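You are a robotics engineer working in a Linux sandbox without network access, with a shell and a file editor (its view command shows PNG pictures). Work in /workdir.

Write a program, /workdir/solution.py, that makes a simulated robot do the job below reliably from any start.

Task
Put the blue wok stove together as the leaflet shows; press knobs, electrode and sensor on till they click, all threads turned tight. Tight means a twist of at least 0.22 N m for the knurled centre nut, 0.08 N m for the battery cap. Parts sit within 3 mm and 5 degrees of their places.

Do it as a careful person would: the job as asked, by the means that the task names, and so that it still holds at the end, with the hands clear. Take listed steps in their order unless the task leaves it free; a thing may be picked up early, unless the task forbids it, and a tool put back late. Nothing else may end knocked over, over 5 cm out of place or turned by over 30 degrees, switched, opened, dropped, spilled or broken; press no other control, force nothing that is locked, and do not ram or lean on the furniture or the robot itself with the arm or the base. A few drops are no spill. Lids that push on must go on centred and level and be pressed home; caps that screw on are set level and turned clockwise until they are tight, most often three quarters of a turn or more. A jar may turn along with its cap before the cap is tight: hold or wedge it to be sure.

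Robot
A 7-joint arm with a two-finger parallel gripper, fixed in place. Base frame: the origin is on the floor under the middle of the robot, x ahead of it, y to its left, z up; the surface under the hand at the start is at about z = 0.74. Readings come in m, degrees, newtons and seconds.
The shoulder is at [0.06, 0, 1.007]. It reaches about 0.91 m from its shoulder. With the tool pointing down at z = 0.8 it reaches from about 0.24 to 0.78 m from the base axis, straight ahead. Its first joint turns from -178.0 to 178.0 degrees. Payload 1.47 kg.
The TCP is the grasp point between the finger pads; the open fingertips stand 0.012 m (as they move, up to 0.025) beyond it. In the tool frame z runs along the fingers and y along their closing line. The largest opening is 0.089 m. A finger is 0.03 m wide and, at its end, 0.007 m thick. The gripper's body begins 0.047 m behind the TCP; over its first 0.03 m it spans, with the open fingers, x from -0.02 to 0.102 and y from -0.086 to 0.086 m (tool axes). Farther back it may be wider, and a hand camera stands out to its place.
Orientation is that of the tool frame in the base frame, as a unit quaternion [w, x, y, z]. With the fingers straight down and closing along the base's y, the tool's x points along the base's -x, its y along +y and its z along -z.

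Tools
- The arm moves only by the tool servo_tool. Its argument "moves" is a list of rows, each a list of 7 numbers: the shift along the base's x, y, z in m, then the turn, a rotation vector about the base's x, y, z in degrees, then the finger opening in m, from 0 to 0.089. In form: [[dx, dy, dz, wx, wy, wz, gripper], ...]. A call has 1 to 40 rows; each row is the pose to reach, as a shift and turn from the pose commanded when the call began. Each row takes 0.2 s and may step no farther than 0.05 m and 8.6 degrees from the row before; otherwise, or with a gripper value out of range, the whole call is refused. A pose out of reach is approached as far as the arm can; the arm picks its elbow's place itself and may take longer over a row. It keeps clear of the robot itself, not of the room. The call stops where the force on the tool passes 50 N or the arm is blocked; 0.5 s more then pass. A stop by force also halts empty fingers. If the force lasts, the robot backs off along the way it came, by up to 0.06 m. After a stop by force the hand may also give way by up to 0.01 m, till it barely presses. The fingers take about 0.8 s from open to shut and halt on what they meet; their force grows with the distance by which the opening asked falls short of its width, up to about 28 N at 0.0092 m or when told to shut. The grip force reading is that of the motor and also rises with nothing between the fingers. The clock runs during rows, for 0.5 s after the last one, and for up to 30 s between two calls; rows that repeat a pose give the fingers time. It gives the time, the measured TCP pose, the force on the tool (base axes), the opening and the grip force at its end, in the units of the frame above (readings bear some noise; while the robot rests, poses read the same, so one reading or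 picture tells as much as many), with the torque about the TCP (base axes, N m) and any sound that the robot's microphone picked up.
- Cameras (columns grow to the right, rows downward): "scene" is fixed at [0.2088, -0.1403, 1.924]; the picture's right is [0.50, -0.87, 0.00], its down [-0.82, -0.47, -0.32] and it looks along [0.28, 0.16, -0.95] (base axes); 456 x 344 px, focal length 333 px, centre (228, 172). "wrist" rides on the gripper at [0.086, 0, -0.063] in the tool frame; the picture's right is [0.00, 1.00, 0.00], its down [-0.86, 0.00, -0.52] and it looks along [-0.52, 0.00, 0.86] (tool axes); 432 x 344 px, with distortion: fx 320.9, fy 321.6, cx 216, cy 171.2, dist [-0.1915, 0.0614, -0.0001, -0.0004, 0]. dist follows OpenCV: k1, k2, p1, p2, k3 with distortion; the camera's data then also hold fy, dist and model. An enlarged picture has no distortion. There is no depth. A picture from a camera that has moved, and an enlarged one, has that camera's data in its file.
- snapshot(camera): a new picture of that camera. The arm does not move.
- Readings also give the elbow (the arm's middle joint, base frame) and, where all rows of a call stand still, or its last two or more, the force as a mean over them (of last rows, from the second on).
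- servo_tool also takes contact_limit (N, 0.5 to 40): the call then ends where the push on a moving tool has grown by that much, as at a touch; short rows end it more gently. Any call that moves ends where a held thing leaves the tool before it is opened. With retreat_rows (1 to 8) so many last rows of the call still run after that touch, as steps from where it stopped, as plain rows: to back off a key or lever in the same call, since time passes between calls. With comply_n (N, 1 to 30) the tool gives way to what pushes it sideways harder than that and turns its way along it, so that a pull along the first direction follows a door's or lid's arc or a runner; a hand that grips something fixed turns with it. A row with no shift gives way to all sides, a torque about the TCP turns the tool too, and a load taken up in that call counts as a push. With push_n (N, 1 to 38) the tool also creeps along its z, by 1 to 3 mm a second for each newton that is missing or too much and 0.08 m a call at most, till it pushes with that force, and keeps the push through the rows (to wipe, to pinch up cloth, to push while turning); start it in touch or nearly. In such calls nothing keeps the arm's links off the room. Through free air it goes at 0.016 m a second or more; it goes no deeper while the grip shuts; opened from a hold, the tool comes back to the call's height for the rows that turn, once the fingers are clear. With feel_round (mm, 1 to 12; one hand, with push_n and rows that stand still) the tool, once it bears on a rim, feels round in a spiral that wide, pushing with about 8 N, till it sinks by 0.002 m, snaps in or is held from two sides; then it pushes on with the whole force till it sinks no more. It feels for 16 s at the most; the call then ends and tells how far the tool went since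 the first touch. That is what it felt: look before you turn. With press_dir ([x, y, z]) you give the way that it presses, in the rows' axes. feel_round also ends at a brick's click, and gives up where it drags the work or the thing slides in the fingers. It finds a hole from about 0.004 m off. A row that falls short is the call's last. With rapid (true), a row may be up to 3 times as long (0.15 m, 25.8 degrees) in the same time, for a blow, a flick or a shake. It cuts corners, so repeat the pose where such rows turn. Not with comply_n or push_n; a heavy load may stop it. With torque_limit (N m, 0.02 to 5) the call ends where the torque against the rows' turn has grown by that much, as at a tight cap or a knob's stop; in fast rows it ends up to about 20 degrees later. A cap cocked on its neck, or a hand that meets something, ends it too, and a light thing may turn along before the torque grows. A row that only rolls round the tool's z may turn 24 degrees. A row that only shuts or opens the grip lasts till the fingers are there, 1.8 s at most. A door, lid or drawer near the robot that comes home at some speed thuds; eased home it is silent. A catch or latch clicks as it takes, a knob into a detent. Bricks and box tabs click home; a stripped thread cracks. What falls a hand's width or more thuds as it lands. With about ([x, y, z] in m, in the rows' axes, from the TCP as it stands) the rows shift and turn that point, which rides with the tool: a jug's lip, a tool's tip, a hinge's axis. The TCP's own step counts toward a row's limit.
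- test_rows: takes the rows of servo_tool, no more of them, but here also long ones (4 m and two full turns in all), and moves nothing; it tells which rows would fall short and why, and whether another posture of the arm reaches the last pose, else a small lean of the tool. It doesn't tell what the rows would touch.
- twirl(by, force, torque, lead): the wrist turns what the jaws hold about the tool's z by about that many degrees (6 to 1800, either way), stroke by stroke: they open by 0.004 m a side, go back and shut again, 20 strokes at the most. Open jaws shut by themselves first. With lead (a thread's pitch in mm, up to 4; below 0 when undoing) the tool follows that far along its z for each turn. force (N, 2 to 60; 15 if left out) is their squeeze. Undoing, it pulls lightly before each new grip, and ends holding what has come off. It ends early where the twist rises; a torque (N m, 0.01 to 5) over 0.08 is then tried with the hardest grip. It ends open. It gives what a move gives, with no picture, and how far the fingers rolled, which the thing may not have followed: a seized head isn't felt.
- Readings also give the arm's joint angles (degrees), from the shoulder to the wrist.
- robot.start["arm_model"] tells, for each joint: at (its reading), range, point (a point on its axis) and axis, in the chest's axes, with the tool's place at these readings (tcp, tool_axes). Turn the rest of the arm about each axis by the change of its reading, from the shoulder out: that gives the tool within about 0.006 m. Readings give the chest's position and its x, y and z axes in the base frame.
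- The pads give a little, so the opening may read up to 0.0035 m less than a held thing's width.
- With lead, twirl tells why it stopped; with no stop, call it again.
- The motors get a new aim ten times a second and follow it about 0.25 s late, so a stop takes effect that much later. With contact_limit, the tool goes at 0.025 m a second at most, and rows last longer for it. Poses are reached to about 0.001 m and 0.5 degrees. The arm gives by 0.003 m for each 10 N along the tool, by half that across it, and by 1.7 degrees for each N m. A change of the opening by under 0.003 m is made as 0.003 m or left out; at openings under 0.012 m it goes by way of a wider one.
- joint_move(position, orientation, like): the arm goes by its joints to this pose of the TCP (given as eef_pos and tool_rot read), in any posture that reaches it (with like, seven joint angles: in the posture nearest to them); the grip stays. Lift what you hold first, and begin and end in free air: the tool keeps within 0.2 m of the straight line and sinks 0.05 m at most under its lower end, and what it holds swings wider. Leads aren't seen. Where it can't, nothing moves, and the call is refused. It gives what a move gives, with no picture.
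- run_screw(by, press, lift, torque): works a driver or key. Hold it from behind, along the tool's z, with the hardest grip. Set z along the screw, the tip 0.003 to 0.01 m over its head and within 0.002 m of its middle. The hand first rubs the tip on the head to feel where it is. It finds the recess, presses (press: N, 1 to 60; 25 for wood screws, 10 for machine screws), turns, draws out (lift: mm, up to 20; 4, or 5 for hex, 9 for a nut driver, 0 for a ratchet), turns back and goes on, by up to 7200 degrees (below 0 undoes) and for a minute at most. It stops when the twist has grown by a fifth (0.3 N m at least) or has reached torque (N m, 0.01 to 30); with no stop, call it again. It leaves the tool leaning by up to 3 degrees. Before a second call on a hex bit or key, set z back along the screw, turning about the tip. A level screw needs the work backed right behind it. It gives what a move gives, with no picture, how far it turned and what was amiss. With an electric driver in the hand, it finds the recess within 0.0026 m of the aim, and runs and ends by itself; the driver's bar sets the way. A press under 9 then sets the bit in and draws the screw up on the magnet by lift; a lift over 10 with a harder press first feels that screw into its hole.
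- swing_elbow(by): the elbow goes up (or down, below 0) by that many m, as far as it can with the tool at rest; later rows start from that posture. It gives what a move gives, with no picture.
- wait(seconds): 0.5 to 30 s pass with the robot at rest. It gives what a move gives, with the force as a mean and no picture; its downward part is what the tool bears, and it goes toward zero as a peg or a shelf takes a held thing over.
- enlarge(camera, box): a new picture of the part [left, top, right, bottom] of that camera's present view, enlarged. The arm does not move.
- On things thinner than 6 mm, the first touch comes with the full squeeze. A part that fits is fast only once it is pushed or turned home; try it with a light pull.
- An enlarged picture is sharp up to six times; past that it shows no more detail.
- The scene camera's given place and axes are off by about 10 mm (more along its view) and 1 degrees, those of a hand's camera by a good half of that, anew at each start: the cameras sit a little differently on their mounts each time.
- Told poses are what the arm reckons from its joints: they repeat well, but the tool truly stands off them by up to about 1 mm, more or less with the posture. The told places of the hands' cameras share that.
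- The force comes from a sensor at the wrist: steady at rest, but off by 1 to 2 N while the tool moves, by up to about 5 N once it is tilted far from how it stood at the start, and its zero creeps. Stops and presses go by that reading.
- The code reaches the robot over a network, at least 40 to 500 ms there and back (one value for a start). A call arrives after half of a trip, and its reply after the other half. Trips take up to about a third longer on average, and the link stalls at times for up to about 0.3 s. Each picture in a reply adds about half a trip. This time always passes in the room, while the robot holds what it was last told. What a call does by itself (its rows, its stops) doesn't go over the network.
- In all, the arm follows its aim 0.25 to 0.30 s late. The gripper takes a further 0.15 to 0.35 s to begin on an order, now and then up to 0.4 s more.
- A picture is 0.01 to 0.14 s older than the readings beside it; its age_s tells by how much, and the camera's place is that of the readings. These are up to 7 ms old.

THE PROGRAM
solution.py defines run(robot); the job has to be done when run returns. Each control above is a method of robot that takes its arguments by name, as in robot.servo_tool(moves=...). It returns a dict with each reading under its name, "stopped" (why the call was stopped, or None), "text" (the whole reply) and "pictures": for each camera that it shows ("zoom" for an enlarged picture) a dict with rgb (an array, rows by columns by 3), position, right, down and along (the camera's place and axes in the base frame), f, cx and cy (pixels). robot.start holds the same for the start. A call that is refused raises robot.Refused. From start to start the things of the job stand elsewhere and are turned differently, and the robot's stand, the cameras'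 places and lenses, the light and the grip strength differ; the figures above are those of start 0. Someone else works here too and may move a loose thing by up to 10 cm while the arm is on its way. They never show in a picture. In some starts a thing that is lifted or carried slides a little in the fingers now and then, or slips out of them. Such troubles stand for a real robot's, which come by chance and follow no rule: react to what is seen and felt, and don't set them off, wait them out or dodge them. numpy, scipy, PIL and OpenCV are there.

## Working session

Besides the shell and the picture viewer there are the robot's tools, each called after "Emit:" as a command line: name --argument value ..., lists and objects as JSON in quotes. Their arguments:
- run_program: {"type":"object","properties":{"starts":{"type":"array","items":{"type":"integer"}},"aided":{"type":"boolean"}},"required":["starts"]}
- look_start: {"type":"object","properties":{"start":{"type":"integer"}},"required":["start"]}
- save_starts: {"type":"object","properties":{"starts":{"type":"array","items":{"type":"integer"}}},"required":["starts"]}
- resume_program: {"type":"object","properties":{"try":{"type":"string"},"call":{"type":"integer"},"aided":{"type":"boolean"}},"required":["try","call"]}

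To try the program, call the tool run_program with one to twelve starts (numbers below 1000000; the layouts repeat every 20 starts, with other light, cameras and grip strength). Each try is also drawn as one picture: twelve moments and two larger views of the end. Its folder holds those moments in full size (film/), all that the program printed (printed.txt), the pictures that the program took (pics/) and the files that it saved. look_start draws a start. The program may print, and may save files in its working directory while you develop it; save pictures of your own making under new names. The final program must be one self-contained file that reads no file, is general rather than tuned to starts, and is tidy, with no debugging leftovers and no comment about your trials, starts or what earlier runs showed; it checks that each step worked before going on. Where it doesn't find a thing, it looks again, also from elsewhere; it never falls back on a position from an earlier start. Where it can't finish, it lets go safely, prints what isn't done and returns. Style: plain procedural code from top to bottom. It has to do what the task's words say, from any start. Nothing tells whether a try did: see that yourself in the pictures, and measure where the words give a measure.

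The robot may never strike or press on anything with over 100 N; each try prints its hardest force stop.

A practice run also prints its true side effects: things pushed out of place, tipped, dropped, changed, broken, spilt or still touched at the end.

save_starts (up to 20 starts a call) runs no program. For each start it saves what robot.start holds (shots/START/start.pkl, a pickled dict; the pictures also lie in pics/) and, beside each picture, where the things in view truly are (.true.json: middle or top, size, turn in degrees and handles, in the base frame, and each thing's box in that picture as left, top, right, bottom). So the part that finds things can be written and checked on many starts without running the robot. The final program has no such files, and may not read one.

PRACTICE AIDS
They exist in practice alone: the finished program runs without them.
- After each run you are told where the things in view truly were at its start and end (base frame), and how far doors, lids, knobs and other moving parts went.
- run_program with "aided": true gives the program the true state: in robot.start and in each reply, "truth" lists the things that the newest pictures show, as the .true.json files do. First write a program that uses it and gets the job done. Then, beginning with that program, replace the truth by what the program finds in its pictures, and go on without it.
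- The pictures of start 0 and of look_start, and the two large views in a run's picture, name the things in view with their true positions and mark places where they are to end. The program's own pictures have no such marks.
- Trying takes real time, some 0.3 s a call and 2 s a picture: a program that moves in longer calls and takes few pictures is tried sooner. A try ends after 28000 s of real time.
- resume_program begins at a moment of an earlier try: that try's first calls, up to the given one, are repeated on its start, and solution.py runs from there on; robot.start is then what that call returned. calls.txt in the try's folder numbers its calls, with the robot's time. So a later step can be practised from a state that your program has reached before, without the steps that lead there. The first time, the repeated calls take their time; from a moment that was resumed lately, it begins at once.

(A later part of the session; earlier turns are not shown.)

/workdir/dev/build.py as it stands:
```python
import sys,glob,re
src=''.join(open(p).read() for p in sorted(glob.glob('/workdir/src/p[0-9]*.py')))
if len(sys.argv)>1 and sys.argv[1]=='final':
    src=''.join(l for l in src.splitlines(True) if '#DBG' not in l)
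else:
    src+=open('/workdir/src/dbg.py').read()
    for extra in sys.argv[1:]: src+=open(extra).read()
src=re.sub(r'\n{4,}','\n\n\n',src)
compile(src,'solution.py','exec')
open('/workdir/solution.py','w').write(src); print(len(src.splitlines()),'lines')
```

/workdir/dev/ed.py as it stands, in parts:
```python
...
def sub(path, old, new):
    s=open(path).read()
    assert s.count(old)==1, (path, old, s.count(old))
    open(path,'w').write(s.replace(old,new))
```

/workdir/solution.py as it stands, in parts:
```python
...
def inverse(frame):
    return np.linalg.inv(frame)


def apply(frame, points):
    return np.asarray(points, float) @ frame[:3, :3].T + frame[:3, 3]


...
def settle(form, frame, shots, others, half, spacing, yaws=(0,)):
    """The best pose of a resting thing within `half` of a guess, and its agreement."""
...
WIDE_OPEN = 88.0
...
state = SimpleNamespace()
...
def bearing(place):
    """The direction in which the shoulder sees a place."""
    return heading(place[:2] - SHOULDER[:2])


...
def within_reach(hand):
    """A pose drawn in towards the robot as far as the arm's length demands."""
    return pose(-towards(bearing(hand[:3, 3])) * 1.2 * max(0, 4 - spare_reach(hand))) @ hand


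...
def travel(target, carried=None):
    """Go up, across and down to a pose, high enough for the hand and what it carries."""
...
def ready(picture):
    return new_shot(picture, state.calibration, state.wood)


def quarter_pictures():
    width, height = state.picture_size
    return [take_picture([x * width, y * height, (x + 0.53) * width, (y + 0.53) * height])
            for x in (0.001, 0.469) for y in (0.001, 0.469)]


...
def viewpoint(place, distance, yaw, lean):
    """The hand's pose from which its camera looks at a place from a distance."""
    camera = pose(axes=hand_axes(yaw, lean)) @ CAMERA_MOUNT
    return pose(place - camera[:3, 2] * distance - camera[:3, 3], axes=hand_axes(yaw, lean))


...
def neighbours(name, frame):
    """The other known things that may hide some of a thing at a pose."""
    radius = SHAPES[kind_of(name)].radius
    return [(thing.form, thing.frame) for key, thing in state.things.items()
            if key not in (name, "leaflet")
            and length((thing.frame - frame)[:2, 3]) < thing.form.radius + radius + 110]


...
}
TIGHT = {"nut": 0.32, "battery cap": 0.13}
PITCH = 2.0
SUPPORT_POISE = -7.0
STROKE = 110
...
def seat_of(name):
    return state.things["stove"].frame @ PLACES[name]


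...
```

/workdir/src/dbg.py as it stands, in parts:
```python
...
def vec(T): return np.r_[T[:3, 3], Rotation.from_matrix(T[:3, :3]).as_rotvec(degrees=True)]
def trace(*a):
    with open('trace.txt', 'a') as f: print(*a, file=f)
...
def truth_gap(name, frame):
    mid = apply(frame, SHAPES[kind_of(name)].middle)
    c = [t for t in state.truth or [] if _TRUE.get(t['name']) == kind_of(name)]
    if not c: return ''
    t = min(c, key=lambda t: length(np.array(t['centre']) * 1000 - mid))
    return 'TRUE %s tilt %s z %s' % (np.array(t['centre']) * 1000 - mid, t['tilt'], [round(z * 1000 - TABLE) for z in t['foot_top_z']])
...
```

View /workdir/runs/030_start103/film.png

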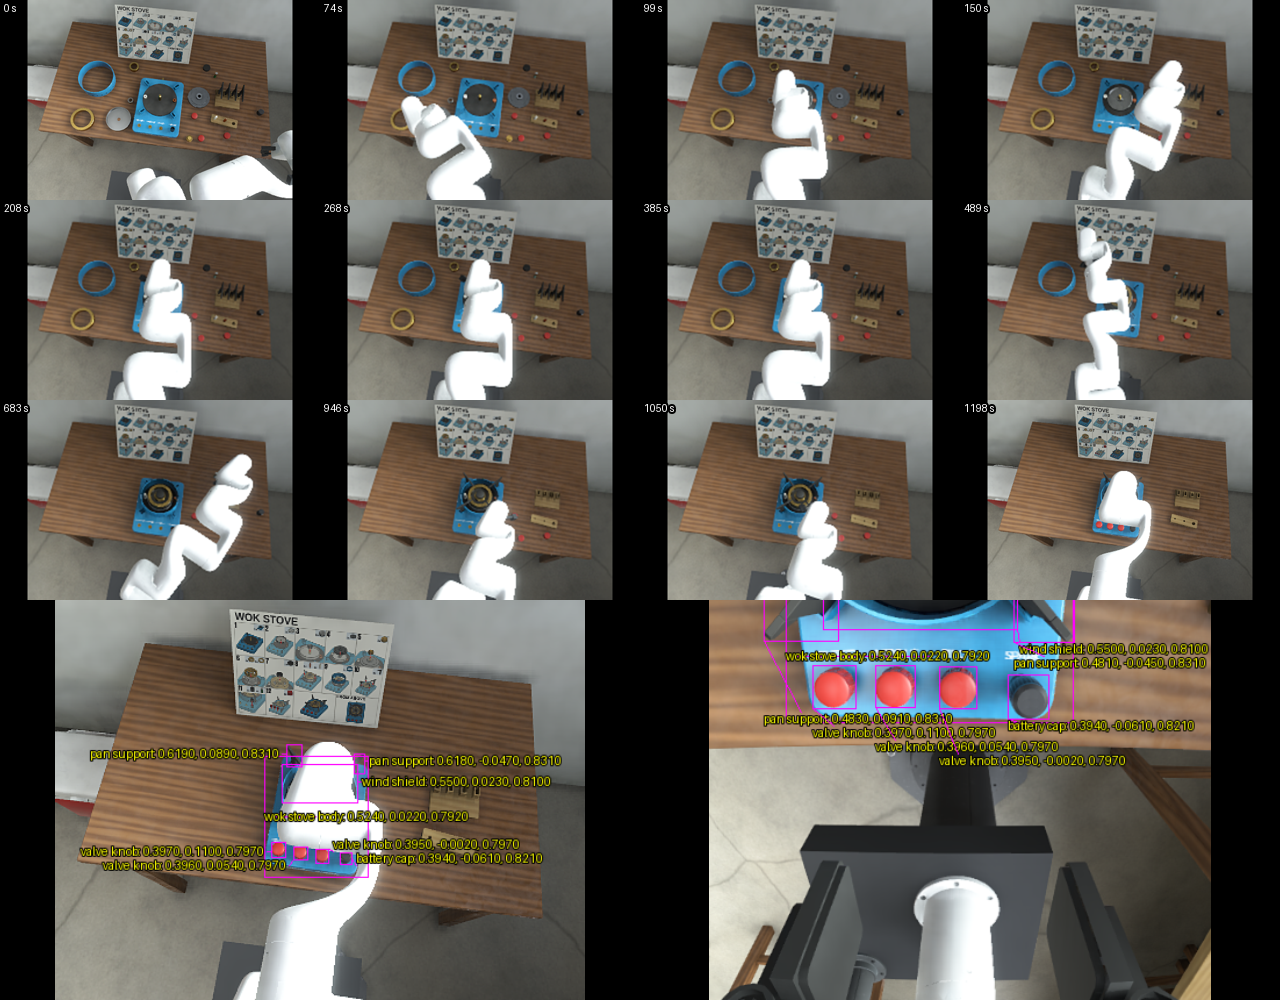

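```bash
cd /workdir && ls; ls tmp | head -80; ls runs/030_start103/pics | wc -l; ls runs/030_start103/pics | tail -8; cat src/dbg.py | head -90; grep -l -i crack runs/02*/trace.txt | head
```

```text
dev
pics
runs
shots
solution.py
src
start0
tmp
a.png
b.png
cal.pkl
col.pkl
collect.py
ended.pkl
exp1.py
exp2.py
exp3.py
exp4.py
exp5.py
ins.py
ins2.py
insR.pkl
leaf_all.png
leafchk.py
leafs.png
lying.pkl
m2.pkl
m3.pkl
rep60.py
scenes0.png
scenes10.png
st.py
st71.py
t1.py
t2.py
t3.py
things0.pkl
things1.pkl
things10.pkl
things11.pkl
things12.pkl
things13.pkl
things14.pkl
things15.pkl
things16.pkl
things17.pkl
things18.pkl
things19.pkl
things2.pkl
things3.pkl
things4.pkl
things5.pkl
things6.pkl
things7.pkl
things8.pkl
things9.pkl
282
637_zoom.json
637_zoom.png
643_zoom.json
643_zoom.png
649_zoom.json
649_zoom.png
650_zoom.json
650_zoom.png


# ---- debugging (not part of the final program)
import pickle, time, resource
np.set_printoptions(precision=2, suppress=True, linewidth=200)
_LOG = dict(pictures=[], kept=[], lines=[])
_TRUE = {'wok stove body': 'stove', 'drip pan': 'pan', 'air collar': 'collar', 'burner body': 'burner', 'large flame ring': 'large ring', 'small flame ring': 'small ring', 'burner cap': 'burner cap', 'wind shield': 'shield', 'igniter battery': 'battery', 'pan support': 'support', 'knurled centre nut': 'nut', 'spark electrode': 'electrode', 'flame sensor': 'sensor', 'battery cap': 'battery cap', 'valve knob': 'knob'}
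def vec(T): return np.r_[T[:3, 3], Rotation.from_matrix(T[:3, :3]).as_rotvec(degrees=True)]
def trace(*a):
    with open('trace.txt', 'a') as f: print(*a, file=f)
def log_call(r):
    import sys
    f = sys._getframe(2); who = []
    while f and len(who) < 5: who.append(f.f_code.co_name); f = f.f_back
    with open('replies.txt', 'a') as o: print(r['clock'], '<'.join(w for w in who if w not in ('follow', 'move')), np.round(vec(state.hand)[:3] - [0, 0, TABLE], 1), round(hand_yaw(state.hand)), r['ft_force'], r['wrist_torque'], round(state.opening, 1), (r.get('stopped') or '')[:110], file=o)
def record(picture):
    _LOG['pictures'].append(None)
    with open('pictures.pkl', 'ab') as f: f.write(pickle.dumps(dict(picture, truth=state.truth, cal=state.calibration, wood=getattr(state, 'wood', None), things={k: t.frame for k, t in state.things.items()})))
def keep(shot, label, things):
    _LOG['kept'].append((len(_LOG['pictures']) - 1, label, [([k for k, v in SHAPES.items() if v is f][0], T) for f, T in things]))
def truth_gap(name, frame):
    mid = apply(frame, SHAPES[kind_of(name)].middle)
    c = [t for t in state.truth or [] if _TRUE.get(t['name']) == kind_of(name)]
    if not c: return ''
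    t = min(c, key=lambda t: length(np.array(t['centre']) * 1000 - mid))
    return 'TRUE %s tilt %s z %s' % (np.array(t['centre']) * 1000 - mid, t['tilt'], [round(z * 1000 - TABLE) for z in t['foot_top_z']])
class Stop(Exception): pass
def peek(name):
    if state.truth is None: return ''
    r = state.robot.snapshot(camera='scene')
    return [(np.round(np.array(t['centre']) * 1000 - [0, 0, TABLE]), 'tilt', t['tilt']) for t in r.get('truth') or [] if _TRUE.get(t['name']) == kind_of(name)]
def finale():
    if state.truth is None or 'stove' not in state.things: return
    stove = state.things['stove'].frame
    swing(viewpoint(apply(stove, [-35, 0, 50]), 400, bearing(stove[:3, 3]) + 180, 20))
    T = {(t['name'], tuple(t['centre'])): t for cam in ('scene', 'wrist') for t in state.robot.snapshot(camera=cam).get('truth') or []}.values()
    c = [np.array(t['centre']) * 1000 for t in T if t['name'] == 'wok stove body'][0]
    frame = pose((*(c + 26 * stove[:3, 0])[:2], TABLE), heading(stove[:3, 0]))
    out = []
    for name, place in PLACES.items():
        mid = apply(frame @ place, SHAPES[kind_of(name)].middle)
        c = [t for t in T if _TRUE.get(t['name']) == kind_of(name)]
        if not c: out.append(name + ':?'); continue
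        t = min(c, key=lambda t: length(np.array(t['centre']) * 1000 - mid))
        d = np.array(t['centre']) * 1000 - mid
        if length(d) > 1.9 or t['tilt'] > 1: out.append('%s:%s/%s' % (name, np.round(d, 1).tolist(), t['tilt']))
    trace('FINAL', ' '.join(out))
_run = run
def run(robot):
    import traceback
    try: _run(robot)
    except Stop as e:
        trace('STOP', e); print('STOP', e)
    except Exception:
        trace(traceback.format_exc()); print('CRASH', traceback.format_exc()[-600:])
    finally:
        trace('END', state.reply['clock'], 'cpu', round(time.process_time()), 'MB', resource.getrusage(0).ru_maxrss // 1024)
        pickle.dump(_LOG, open('log.pkl', 'wb'))
```

```bash
cd /workdir; grep -H "left the tool" runs/*/replies.txt | cut -c1-230 | head -50
```

```text
runs/026_start40/replies.txt:131.3 comes_free<transfer<stand_up [ 401.5 -186.3   63.9] -208 [-0.3, 0.5, -0.2] [-0.04, -0.06, -0.03] 0.0 stopped in row 7: the held thing left the tool; the commanded pose is now the measured one
runs/027_start44/replies.txt:217.8 comes_free<fit_part<<genexpr> [ 265.3 -463.7   68.2] -245 [-0.4, -0.6, -0.4] [0.08, -0.05, -0.01] 0.0 stopped in row 6: the held thing left the tool; the commanded pose is now the measured one
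runs/028_start60/replies.txt:605.8 comes_free<fit_part<<genexpr> [690.  299.3  93.4] -180 [-0.2, 0.2, -0.3] [-0.04, -0.04, -0.02] 0.0 stopped in row 7: the held thing left the tool; the commanded pose is now the measured one
runs/028_start63/replies.txt:531.0 comes_free<fit_part<<genexpr> [357.1 446.3  62.2] -125 [0.1, -0.9, -0.3] [0.12, 0.01, -0.01] 0.0 stopped in row 7: the held thing left the tool; the commanded pose is now the measured one
runs/028_start63/replies.txt:559.3 travel<carry<put_on_stove<fit_part [357.8 447.3 135.4] -125 [0.5, -0.6, -0.4] [0.08, 0.07, -0.01] 0.0 stopped in row 4: the held thing left the tool; the commanded pose is now the measured one
runs/028_start64/replies.txt:688.7 comes_free<fit_part<<genexpr> [ 200.6 -594.2  142.9] -227 [0.2, -0.2, -0.4] [0.03, 0.02, 0.0] 0.0 stopped in row 7: the held thing left the tool; the commanded pose is now the measured one
runs/028_start68/replies.txt:160.8 comes_free<fit_part<<genexpr> [  22.5 -671.3   56.5] 85 [0.2, -0.1, 0.3] [0.02, 0.03, -0.01] 0.0 stopped in row 6: the held thing left the tool; the commanded pose is now the measured one
runs/028_start71/replies.txt:562.0 travel<carry<put_on_stove<fit_part [ 614.6 -214.4  146.1] -200 [0.1, -0.2, 0.0] [0.0, 0.03, 0.01] 1.2 stopped in row 5: the held thing left the tool; the commanded pose is now the measured one
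```

```bash
cd /workdir && for d in runs/030_start*; do echo "$d $(grep -v -E '^[0-9]+ [0-9.]+ s (servo_tool|enlarge|joint_move|twirl|snapshot)$' $d/calls.txt | cut -c1-200 | head -5)"; done; sed -n 1,40p dev/sum.py
```

```text
runs/030_start103 
runs/030_start104 
runs/030_start105 
runs/030_start106 
runs/030_start107 
runs/030_start108 
runs/030_start109 
runs/030_start111 
runs/030_start112 
runs/030_start113 
runs/030_start114 
runs/030_start115 
# compact view of what was unusual in runs: sum.py prefix
import sys,glob,re,numpy as np
def nums(s): return [float(x) for x in re.findall(r'-?\d+\.?\d*(?:e-?\d+)?',s)]
for d in sorted(sum([glob.glob('/workdir/runs/%s*'%a) for a in sys.argv[1:]],[]),key=lambda d:(d.split('/')[-1][:3],int(d.split('start')[-1]))):
    try: lines=open(d+'/trace.txt').read().splitlines()
    except Exception: print(d,'no trace'); continue
    print('#',d.split('/')[-1],open(d+'/printed.txt').read().strip()[-100:].replace('\n',' ') if 1 else '',lines[-1])
    name='survey'; out={}
    for l in lines:
        l=re.sub(r'\s+',' ',l.strip()).replace('[ ','[').replace(' ]',']').replace('np.float64','').replace('array','')
        if l.startswith('=='): name=' '.join(l.split()[1:-1]); plans=0; low=0; continue
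        o=out.setdefault(name,[]); k=l.split(' ')[0]; v=nums(l)
        if k=='plan':
            plans+=1
            if plans>1 or 'None' in l: o.append('PLAN'+(' None' if 'None' in l else ''))
        elif k=='hover':
            if v[3]<0.35 or max(map(abs,v[:2]))>2.5: o.append(l[:90])
        elif k=='down':
            if max(map(abs,v[:3]))>1.6: o.append(l)
        elif k=='slide':
            t=nums(l.split('TRUE')[1]) if 'TRUE' in l else [0]*4
            if max(map(abs,v[:6]))>1.6 or max(v[6:8])<0.15 or 2.2<max(map(abs,t[:3]))<20: o.append('slide %s %s T%s'%(np.round(v[:6],1).tolist(),v[6:8],np.round(t[:4],1).tolist()))
        elif k=='stove' and name!='survey':
            if v[4]<1.5 or max(map(abs,v[:2]))>2: o.append(l)
        elif k=='lowered':
            if v[5]>2.5 or v[1] or v[0] not in (0,-1): o.append('low%s h%s'%(v[:2],v[5]))
        elif k=='started':
            if abs(v[1]-110)>6 or abs(v[0]+0.8)>2: o.append(l[:100])
        elif k=='fast':
            if 'nut' not in name and name!='battery cap' or v[0]>4: o.append(l)
        elif k=='pushed':
            if v[0] not in (25,36): o.append(l)
        elif k=='screwed': 
            if v[1]!=2 or not (abs(v[0]-1480)<120 or abs(v[0]-740)<80): o.append(l)
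        elif k in('ended','side'):
            t=nums(l.split('TRUE')[1]) if 'TRUE' in l else [0]*4
            if np.linalg.norm(v[:3])>2.2 or v[3]>2.5 or v[4]<0.33 or (2.6<np.linalg.norm(t[:3])<20) or t[3]>2: o.append(l[:100])
        elif k=='HEARD':
            if 'snap' not in l: o.append(l)
        elif k in('LOST','MOVED','STOP','NOT','stopped:','File','Traceback') or 'Error' in k or k.isupper() and k!='END': o.append(l[:170])
```

```bash
cd /workdir && N=40 python3 dev/sum.py 028 2>/dev/null | grep -E "^#|LOST|MOVED" | cut -c1-330; echo; grep -H -E "^(==|LOST)" runs/028_start64/trace.txt runs/028_start71/trace.txt | grep -B1 LOST | cut -c1-200; echo; grep -H -B1 -E "^LOST" <(cat runs/02[0-9]*/trace.txt | grep -E "^(==|LOST)") | cut -c1-160 | head -70
```

```text
# 028_start60    found battery cap [(array([ 536.05, -289.57,    0.  ]), 0.46)]
   shield: stopped: stopped in row 7: the held thing left the tool; the commanded pose is now the measured one [-0.2 0.2 -0.3] | LOST shield [690.09 394.56 776.5] [(([688., 394., 30.]), 'tilt', 0)] | found shield [(([688.55, 393.28, 0.]), 0.73)] | PLAN
   battery cap: hover [3.06 4.02 0.] 0.0 TRUE [10.07 47.33 0.] tilt 0 z [0, 34] | LOST battery cap [522.91 -340.35 740.] [(([536., -289., 17.]), 'tilt', 0)] | found battery cap [(([536.05, -289.57, 0.]), 0.46)]
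# 028_start61 The stove is put together. END 1255.3 cpu 70
# 028_start62 The stove is put together. END 1133.0 cpu 70
   burner: hover [-3.38 -4.76 0.] 0.0 TRUE [62.48 -12.9 0.] tilt 0 z [0, 28] | LOST burner [346.94 -573.34 740.] [(([406., -591., 14.]), 'tilt', 0)] | found burner [(([405.68, -591.53, 0.]), 0.87)] | PLAN
# 028_start63 The stove is put together. END 1453.2 cpu 78
   large ring: stopped: stopped in row 7: the held thing left the tool; the commanded pose is now the measured one [0.1 -0.9 -0.3] | LOST large ring [400.78 416.74 771.6] [(([400., 416., 13.]), 'tilt', 0)] | found large ring [(([401.55, 417.06, 0.]), 0.94)] | PLAN | stopped: stopped in row 4: the held thing left the tool; the co
# 028_start64 The stove is put together. END 1157.4 cpu 73
   support 2: stopped: stopped in row 7: the held thing left the tool; the commanded pose is now the measured one [0.2 -0.2 -0.4] | LOST support 2 [206.85 -599.27 786.9] [(([517., -310., 91.]), 'tilt', 0), (([192., -588., 63.]), 'tilt', 0), (([167., -613., 63.]), 'tilt', 0), (([140., -638., 63.]), 'ti | found support 2 [152.53 -
   support 4: side [-3.71 3.43 13.81] 0.6 0.03 TRUE [54.58 45.94 -14.16] tilt 0 z [12, 115] | LOST support 4 [149.2 -645.62 766.] [(([517., -310., 91.]), 'tilt', 0), (([192., -587., 63.]), 'tilt', 0), (([416., -217., 91.]), 'tilt', 0), (([424., -410., 91.]), 'tilt | found support 4 [203.18 -596.9 -46.83] 0.48 | PLAN | side [0.65
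# 028_start65 The stove is put together. END 1193.5 cpu 70
# 028_start66 The stove is put together. END 1139.3 cpu 69
# 028_start67 The stove is put together. END 1240.4 cpu 72
   collar: hover [-3.39 -1.02 0.] 0.0 TRUE [94.07 41.9 0.] tilt 0 z [0, 18] | LOST collar [521.36 200.12 740.] [(([612., 241., 9.]), 'tilt', 0)] | found collar [(([612.77, 239.88, 0.]), 0.83)] | PLAN
# 028_start68 The stove is put together. END 1177.5 cpu 74
   nut: stopped: stopped in row 6: the held thing left the tool; the commanded pose is now the measured one [0.2 -0.1 0.3] | LOST nut [22.48 -671.98 769.2] [(([23., -670., 10.]), 'tilt', 0)] | found nut [(([22.59, -671.52, 0.]), 0.91)] | PLAN
# 028_start69 The stove is put together. END 1138.4 cpu 70
# 028_start70 The stove is put together. END 1799.8 cpu 91
# 028_start71 The stove is put together. END 1323.1 cpu 98
   small ring: stopped: stopped in row 5: the held thing left the tool; the commanded pose is now the measured one [0.1 -0.2 0.] | INTERRUPTED [-79.88 -188.25 21.45 0.03 0.43 -55.17] 1.2 | LOST small ring [615.22 -215.03 856.9] [(([615., -207., 10.]), 'tilt', 0)] | found small ring [(([616.24, -206.96, 0.]), 0.91)] | PLAN
```

```bash
cd /workdir && grep -h "screw_tight" runs/029_start72/replies.txt | grep -v -E "move_exactly|set_opening|start_thread" | cut -c1-260; grep -h -E "^(twirl|screwed|HEARD|pushed|fast)" runs/029_start72/trace.txt | cut -c1-330 | head -40; grep -n "DBG" src/p5_job.py | cut -c1-200
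```

```text
247.6 screw_tight<fasten<fit_part<<genexpr><assemble [534.1  25.9 128.2] -234 [0.6, -0.3, -0.3] [0.03, 0.08, 0.02] 50.7 
264.5 screw_tight<fasten<fit_part<<genexpr><assemble [534.5  26.1 128.1] -234 [0.8, -0.4, -0.1] [0.05, 0.09, 0.02] 50.7 
281.1 screw_tight<fasten<fit_part<<genexpr><assemble [533.6  27.2 126.9] -234 [0.6, 0.0, -0.2] [0.01, 0.08, 0.02] 50.0 
297.8 screw_tight<fasten<fit_part<<genexpr><assemble [533.5  27.  126.1] -233 [0.7, 0.0, -0.4] [0.0, 0.08, 0.02] 51.3 
314.6 screw_tight<fasten<fit_part<<genexpr><assemble [534.4  26.9 126.2] -234 [0.8, -0.1, -0.3] [0.01, 0.1, 0.02] 49.0 
331.1 screw_tight<fasten<fit_part<<genexpr><assemble [534.6  27.1 125.3] -234 [0.9, -0.2, -0.3] [0.03, 0.12, 0.02] 51.3 
348.3 screw_tight<fasten<fit_part<<genexpr><assemble [533.6  26.9 124.4] -233 [0.6, 0.0, -0.1] [0.0, 0.08, 0.01] 49.0 
364.9 screw_tight<fasten<fit_part<<genexpr><assemble [534.1  26.3 123.7] -234 [0.9, -0.1, 0.0] [0.02, 0.12, 0.01] 51.3 
382.2 screw_tight<fasten<fit_part<<genexpr><assemble [533.9  26.6 122.6] -234 [0.8, 0.1, -0.2] [-0.01, 0.11, 0.01] 49.0 
399.0 screw_tight<fasten<fit_part<<genexpr><assemble [534.1  25.9 122.7] -233 [0.9, -0.5, 0.1] [0.08, 0.12, 0.02] 51.3 
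415.8 screw_tight<fasten<fit_part<<genexpr><assemble [533.8  26.4 122.1] -234 [0.9, -0.2, 0.0] [0.04, 0.13, 0.02] 49.0 
432.4 screw_tight<fasten<fit_part<<genexpr><assemble [533.8  26.4 121. ] -234 [1.1, -0.4, -0.3] [0.06, 0.15, 0.02] 51.3 
449.2 screw_tight<fasten<fit_part<<genexpr><assemble [533.2  27.4 121.4] -234 [1.0, -0.2, 0.0] [0.03, 0.14, 0.02] 49.0 
472.2 screw_tight<fasten<fit_part<<genexpr><assemble [534.4  27.7 122.1] -154 [0.8, -0.2, -0.1] [0.04, 0.1, 0.02] 50.7 the twist at the wrist rose to the torque asked for
491.3 screw_tight<fasten<fit_part<<genexpr><assemble [533.6  28.3 122.4] -125 [0.9, -0.3, -0.1] [0.04, 0.11, 0.02] 50.7 the twist at the wrist rose to the torque asked for
1066.9 screw_tight<fasten<fit_part<<genexpr><assemble [380.5 -61.9 106.2] -243 [0.6, -0.9, 0.2] [0.14, 0.08, 0.02] 44.9 
1083.7 screw_tight<fasten<fit_part<<genexpr><assemble [381.  -63.1 106. ] -243 [0.4, -0.8, 0.4] [0.13, 0.05, 0.02] 43.9 
1100.3 screw_tight<fasten<fit_part<<genexpr><assemble [382.1 -63.4 105.2] -243 [0.1, -1.1, 0.2] [0.18, 0.01, 0.02] 44.5 
1117.3 screw_tight<fasten<fit_part<<genexpr><assemble [381.1 -63.2 104.2] -244 [0.6, -0.9, 0.2] [0.12, 0.08, 0.02] 44.9 
1134.0 screw_tight<fasten<fit_part<<genexpr><assemble [381.  -63.6 103.4] -243 [0.5, -1.1, 0.1] [0.17, 0.06, 0.02] 43.5 
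1157.4 screw_tight<fasten<fit_part<<genexpr><assemble [380.5 -62.4 103. ] -147 [0.4, -1.1, 0.0] [0.16, 0.06, 0.02] 44.9 the twist at the wrist rose to the torque asked for
1175.8 screw_tight<fasten<fit_part<<genexpr><assemble [381.4 -62.  103. ] -136 [0.6, -1.1, 0.0] [0.17, 0.08, 0.02] 44.5 the twist at the wrist rose to the torque asked for
144:            info = (round(np.degrees(np.arcsin(-grip[0, 2]))), np.sign(grip[1, 3]), round(apply(inverse(grip), [0, 0, np.mean(spec.band)])[0]), round(wrist_roll(picks[i])), round(wrist_roll(puts[j
145:    trace('  plan', name, best and [float(x) for x in info], round(best_cost, 1))  #DBG
173:    trace('  LOST', name, state.last_seen, peek(name))  #DBG
199:    trace('  ended' if length((seat - seat_of(name))[:3, 3]) < 5 else '  side', apply(thing.frame, thing.form.middle) - apply(seat, thing.form.middle), round(tilt(thing.frame), 1), round(score, 2)
200:    keep(shot, name + ' ended', [(thing.form, thing.frame)])  #DBG
231:    trace('  hover', vec(inverse(thing.frame) @ frame)[[0, 1, 5]], round(score, 2), truth_gap(name, frame))  #DBG
232:    keep(shot, name + ' hover', [(thing.form, frame)])  #DBG
238:    trace('  down', vec(inverse(hand) @ state.hand), state.force)  #DBG
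243:        trace('  shut', round(state.opening, 1), state.force)  #DBG
280:        score = _  #DBG
281:        trace('  held', vec(inverse(state.taken_from) @ thing.frame)[:2], 'free', vec(state.seen_in_hand @ inverse(state.in_hand)), round(score, 2))  #DBG
282:        keep(shot, name + ' held', [(thing.form, thing.frame)])  #DBG
292:        trace('  fast after', round(state.hand[2, 3] - begin[2, 3], 1), state.force)  #DBG
328:    trace('  slide', vec(pose((0, 0, -15)) @ slide @ pose((0, 0, 15))), round(unmoved[1], 2), round(slid[1], 2), truth_gap(name, thing.frame))  #DBG
329:    keep(shot, name + ' carried', [(thing.form, seen)])  #DBG
342:    trace('  stove', vec(inverse(stove.frame) @ frame)[[0, 1, 5]], round(here, 2), round(here / elsewhere, 2))  #DBG
343:    keep(view, 'stove', [(stove.form, frame)])  #DBG
393:        trace('  lowered', np.round((inverse(seat) @ aim)[:3, 3], 1) + 0.0, vec(inverse(hand) @ state.hand)[:2], round(height, 1), state.force)  #DBG
422:    trace('  EASE DOWN', state.opening)  #DBG
484:    trace('  STAND UP', way and (round(tilt(way[0])), way[0][:2, 3], round(180 - tilt(way[1])), round(cost(*way[1:]), 1)), round(wrap(heading(frame[:3, 2]) - bearing(frame[:3, 3]))))  #DBG
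519:            trace('  pushed', force, round(state.hand[2, 3] - TABLE, 1), state.force)  #DBG
543:        trace('  started', round(state.hand[2, 3] - begin[2, 3], 1), round(wrap(hand_yaw(begin) - hand_yaw(state.hand))), state.force, state.reply['stopped'])  #DBG
567:    trace('  screwed', round(turned_by + STROKE), stops, round(left, 1))  #DBG
635:        trace('==', name, state.reply['clock'])  #DBG
669:    finale()  #DBG
```

```bash
cd /workdir && cat > dev/sheet.py <<'E'
# sheet.py RUN : for each try, the late whole-view picture that shows most of the burner
import sys,glob,json,numpy as np,cv2
tiles=[]
for d in sorted(glob.glob('/workdir/runs/%s_*'%sys.argv[1]),key=lambda d:int(d.split('start')[-1])):
    fs=sorted(glob.glob(d+'/pics/*_zoom.png'),key=lambda f:int(f.split('/')[-1].split('_')[0]))
    best=(-1,None)
    for f in fs[-50:]:
        j=json.load(open(f[:-3]+'json'))
        if j['f']>420: continue
        im=cv2.imread(f); hsv=cv2.cvtColor(im,cv2.COLOR_BGR2HSV)
        s=((hsv[...,0]>19)&(hsv[...,0]<33)&(hsv[...,1]>110)).mean()*((hsv[...,0]>90)&(hsv[...,0]<115)&(hsv[...,1]>90)).mean()
        if s>best[0]: best=(s,f)
    im=cv2.resize(cv2.imread(best[1]),(400,318),interpolation=cv2.INTER_AREA)
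    cv2.putText(im,d.split('start')[-1]+' #'+best[1].split('/')[-1][:3],(4,16),0,0.55,(0,255,255),2)
    tiles.append(im)
while len(tiles)%4: tiles.append(tiles[0]*0)
cv2.imwrite('/workdir/tmp/sheet.png',np.vstack([np.hstack(tiles[i:i+4]) for i in range(0,len(tiles),4)]))
E
cat runs/030_start103/pics/650_zoom.json | cut -c1-400; python3 dev/sheet.py 030
```

```text
{"position": [0.4515, 0.0631, 0.9133], "right": [0.7563, -0.6543, 0.0017], "down": [-0.5603, -0.6463, 0.5181], "along": [-0.3378, -0.3927, -0.8554], "f": 608.9, "cx": 227.8, "cy": -10.4, "age_s": 0.09}
```

View /workdir/tmp/sheet.png

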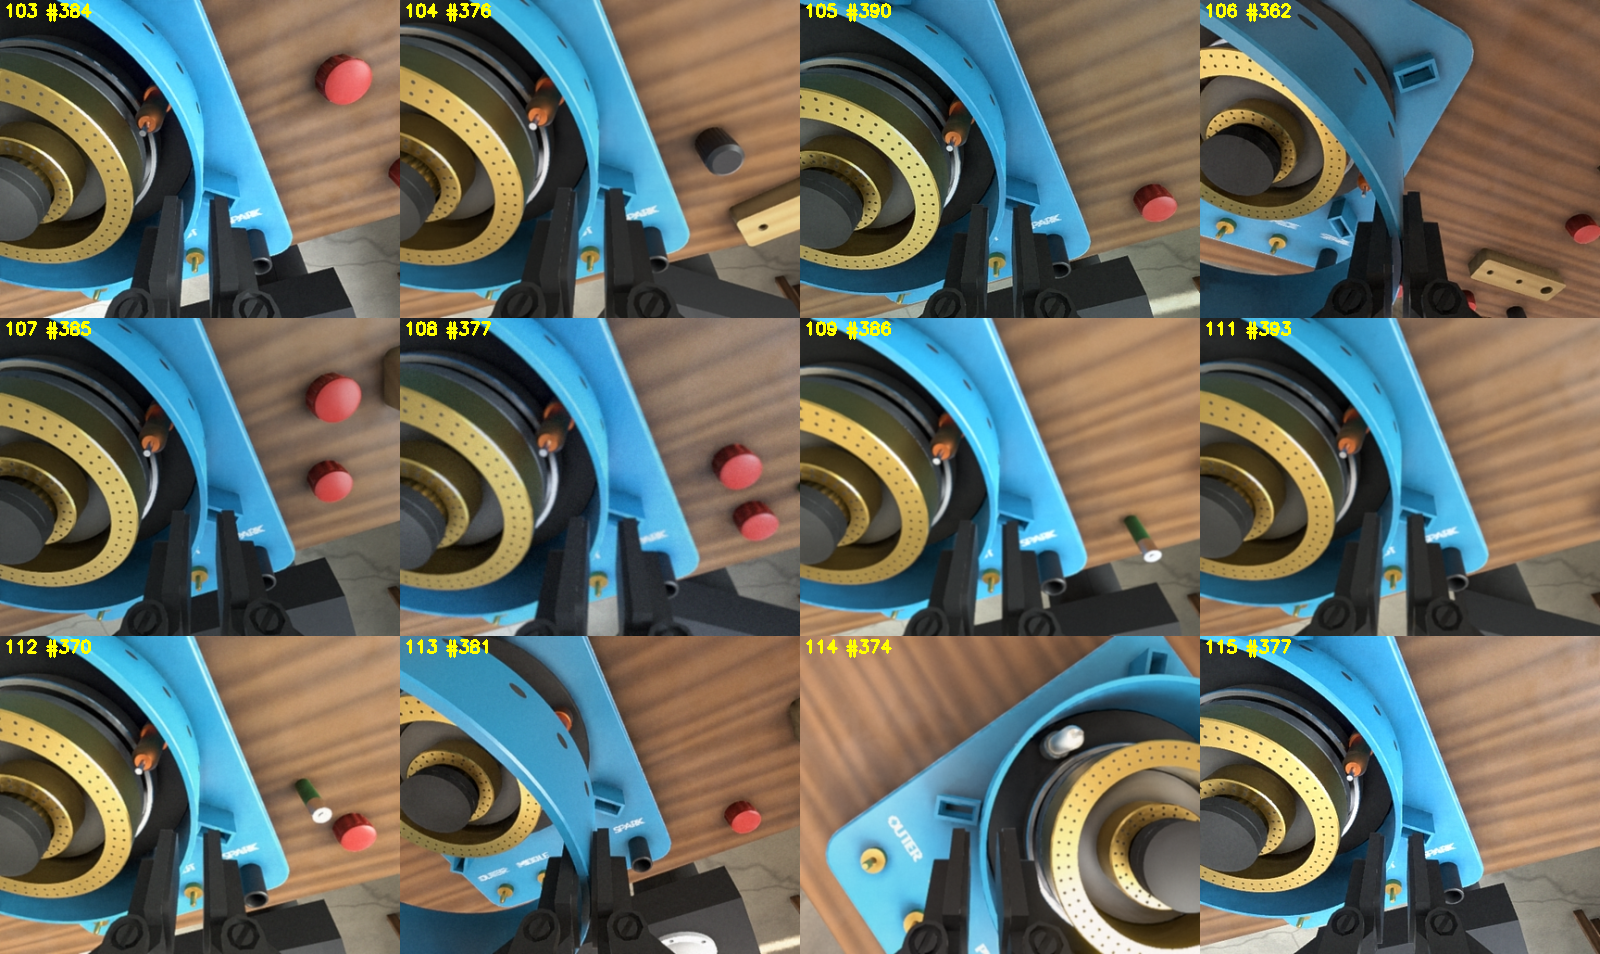

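```bash
cd /workdir && cp solution.py tmp/solution_run030.py && cp -r src tmp/src_run030 && sed -n 625,680p src/p5_job.py && cat dev/ed.py
```

```text
    if holding() and grip_unchanged() and not comes_free(35, 15):
        let_go(name)
    elif name in state.things and state.asked == 0 and still_held(name):
        set_down(name, state.taken_from, hands[0])
    return False


def assemble():
    """Fit the parts in the leaflet's order, as far as that succeeds."""
    for name in PLACES:
        trace('==', name, state.reply['clock'])  #DBG
        if not any(fit_part(name) for _ in range(ATTEMPTS)):
            return
        state.fitted.append(name)


def withdraw():
    """Put down whatever is still held, and take the hand clear."""
    if holding():
        move(raised(state.hand, TABLE + 25 - state.hand[2, 3]), 5, contact_limit=8)
        set_opening(state.opening + 8)
    rise_clear()


def start_up(robot):
    state.robot, state.things, state.fitted = robot, {}, []
    state.offset, state.calibration, state.asked = np.zeros(3), np.eye(4), WIDE_OPEN
    state.last_seen = None
    state.stove_in_doubt = state.clicked = state.slipped = False
    wrist = robot.start["pictures"]["wrist"]
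    state.picture_size, state.focal = np.array(wrist["rgb"].shape[1::-1], float), wrist["f"]
    note(robot.start)


def run(robot):
    start_up(robot)
    try:
        if look_over_table():
            assemble()
    except robot.Refused as refusal:
        print("The robot refused a call:", refusal)
    withdraw()
    undone = [name for name in PLACES if name not in state.fitted]
    print("Not done: " + ", ".join(undone) if undone else "The stove is put together.")
    finale()  #DBG
p0,p1,p2,p3,p4,p5=['/workdir/src/'+n for n in ('p0_head.py','p1_shapes.py','p2_vision.py','p3_motion.py','p4_survey.py','p5_job.py')]
def sub(path, old, new):
    s=open(path).read()
    assert s.count(old)==1, (path, old, s.count(old))
    open(path,'w').write(s.replace(old,new))
```

```bash
cd /workdir && python3 - <<'E'
exec(open('/workdir/dev/ed.py').read())
sub(p5, '''        state.fitted.append(name)


def withdraw():''', '''        state.fitted.append(name)


def take_last_look():
    """Look down on the stove, and strike off the parts that should show there but do not."""
    middle = apply(state.things["stove"].frame, [-50, 0, 50])
    state.asked = WIDE_OPEN
    if travel(within_reach(viewpoint(middle, 420, bearing(middle) + 180, 31.2))):
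        shots = [ready(picture) for picture in quarter_pictures()]
        for name in [name for name in state.fitted if name not in COVERED]:
            form, seat = state.things[name].form, seat_of(name)
            _, score = settle(form, seat, shots, neighbours(name, seat), 2, 1)
            trace('  last', name, round(score, 2), vec(inverse(seat) @ _)[:2], truth_gap(name, seat))  #DBG
            if score < 0.15:
                state.fitted.remove(name)


def withdraw():''')
sub(p5, '''    withdraw()
    undone =''', '''    withdraw()
    if state.fitted:
        take_last_look()
    undone =''')
sub(p5, '''TIGHT = {"nut": 0.32, "battery cap": 0.13}
''', '''TIGHT = {"nut": 0.32, "battery cap": 0.13}
COVERED = ["pan", "collar", "burner", "nut", "battery"]
''')
E
python3 dev/build.py && python3 -c "import ast;ast.parse(open('solution.py').read())"
```

```text
2052 lines
```

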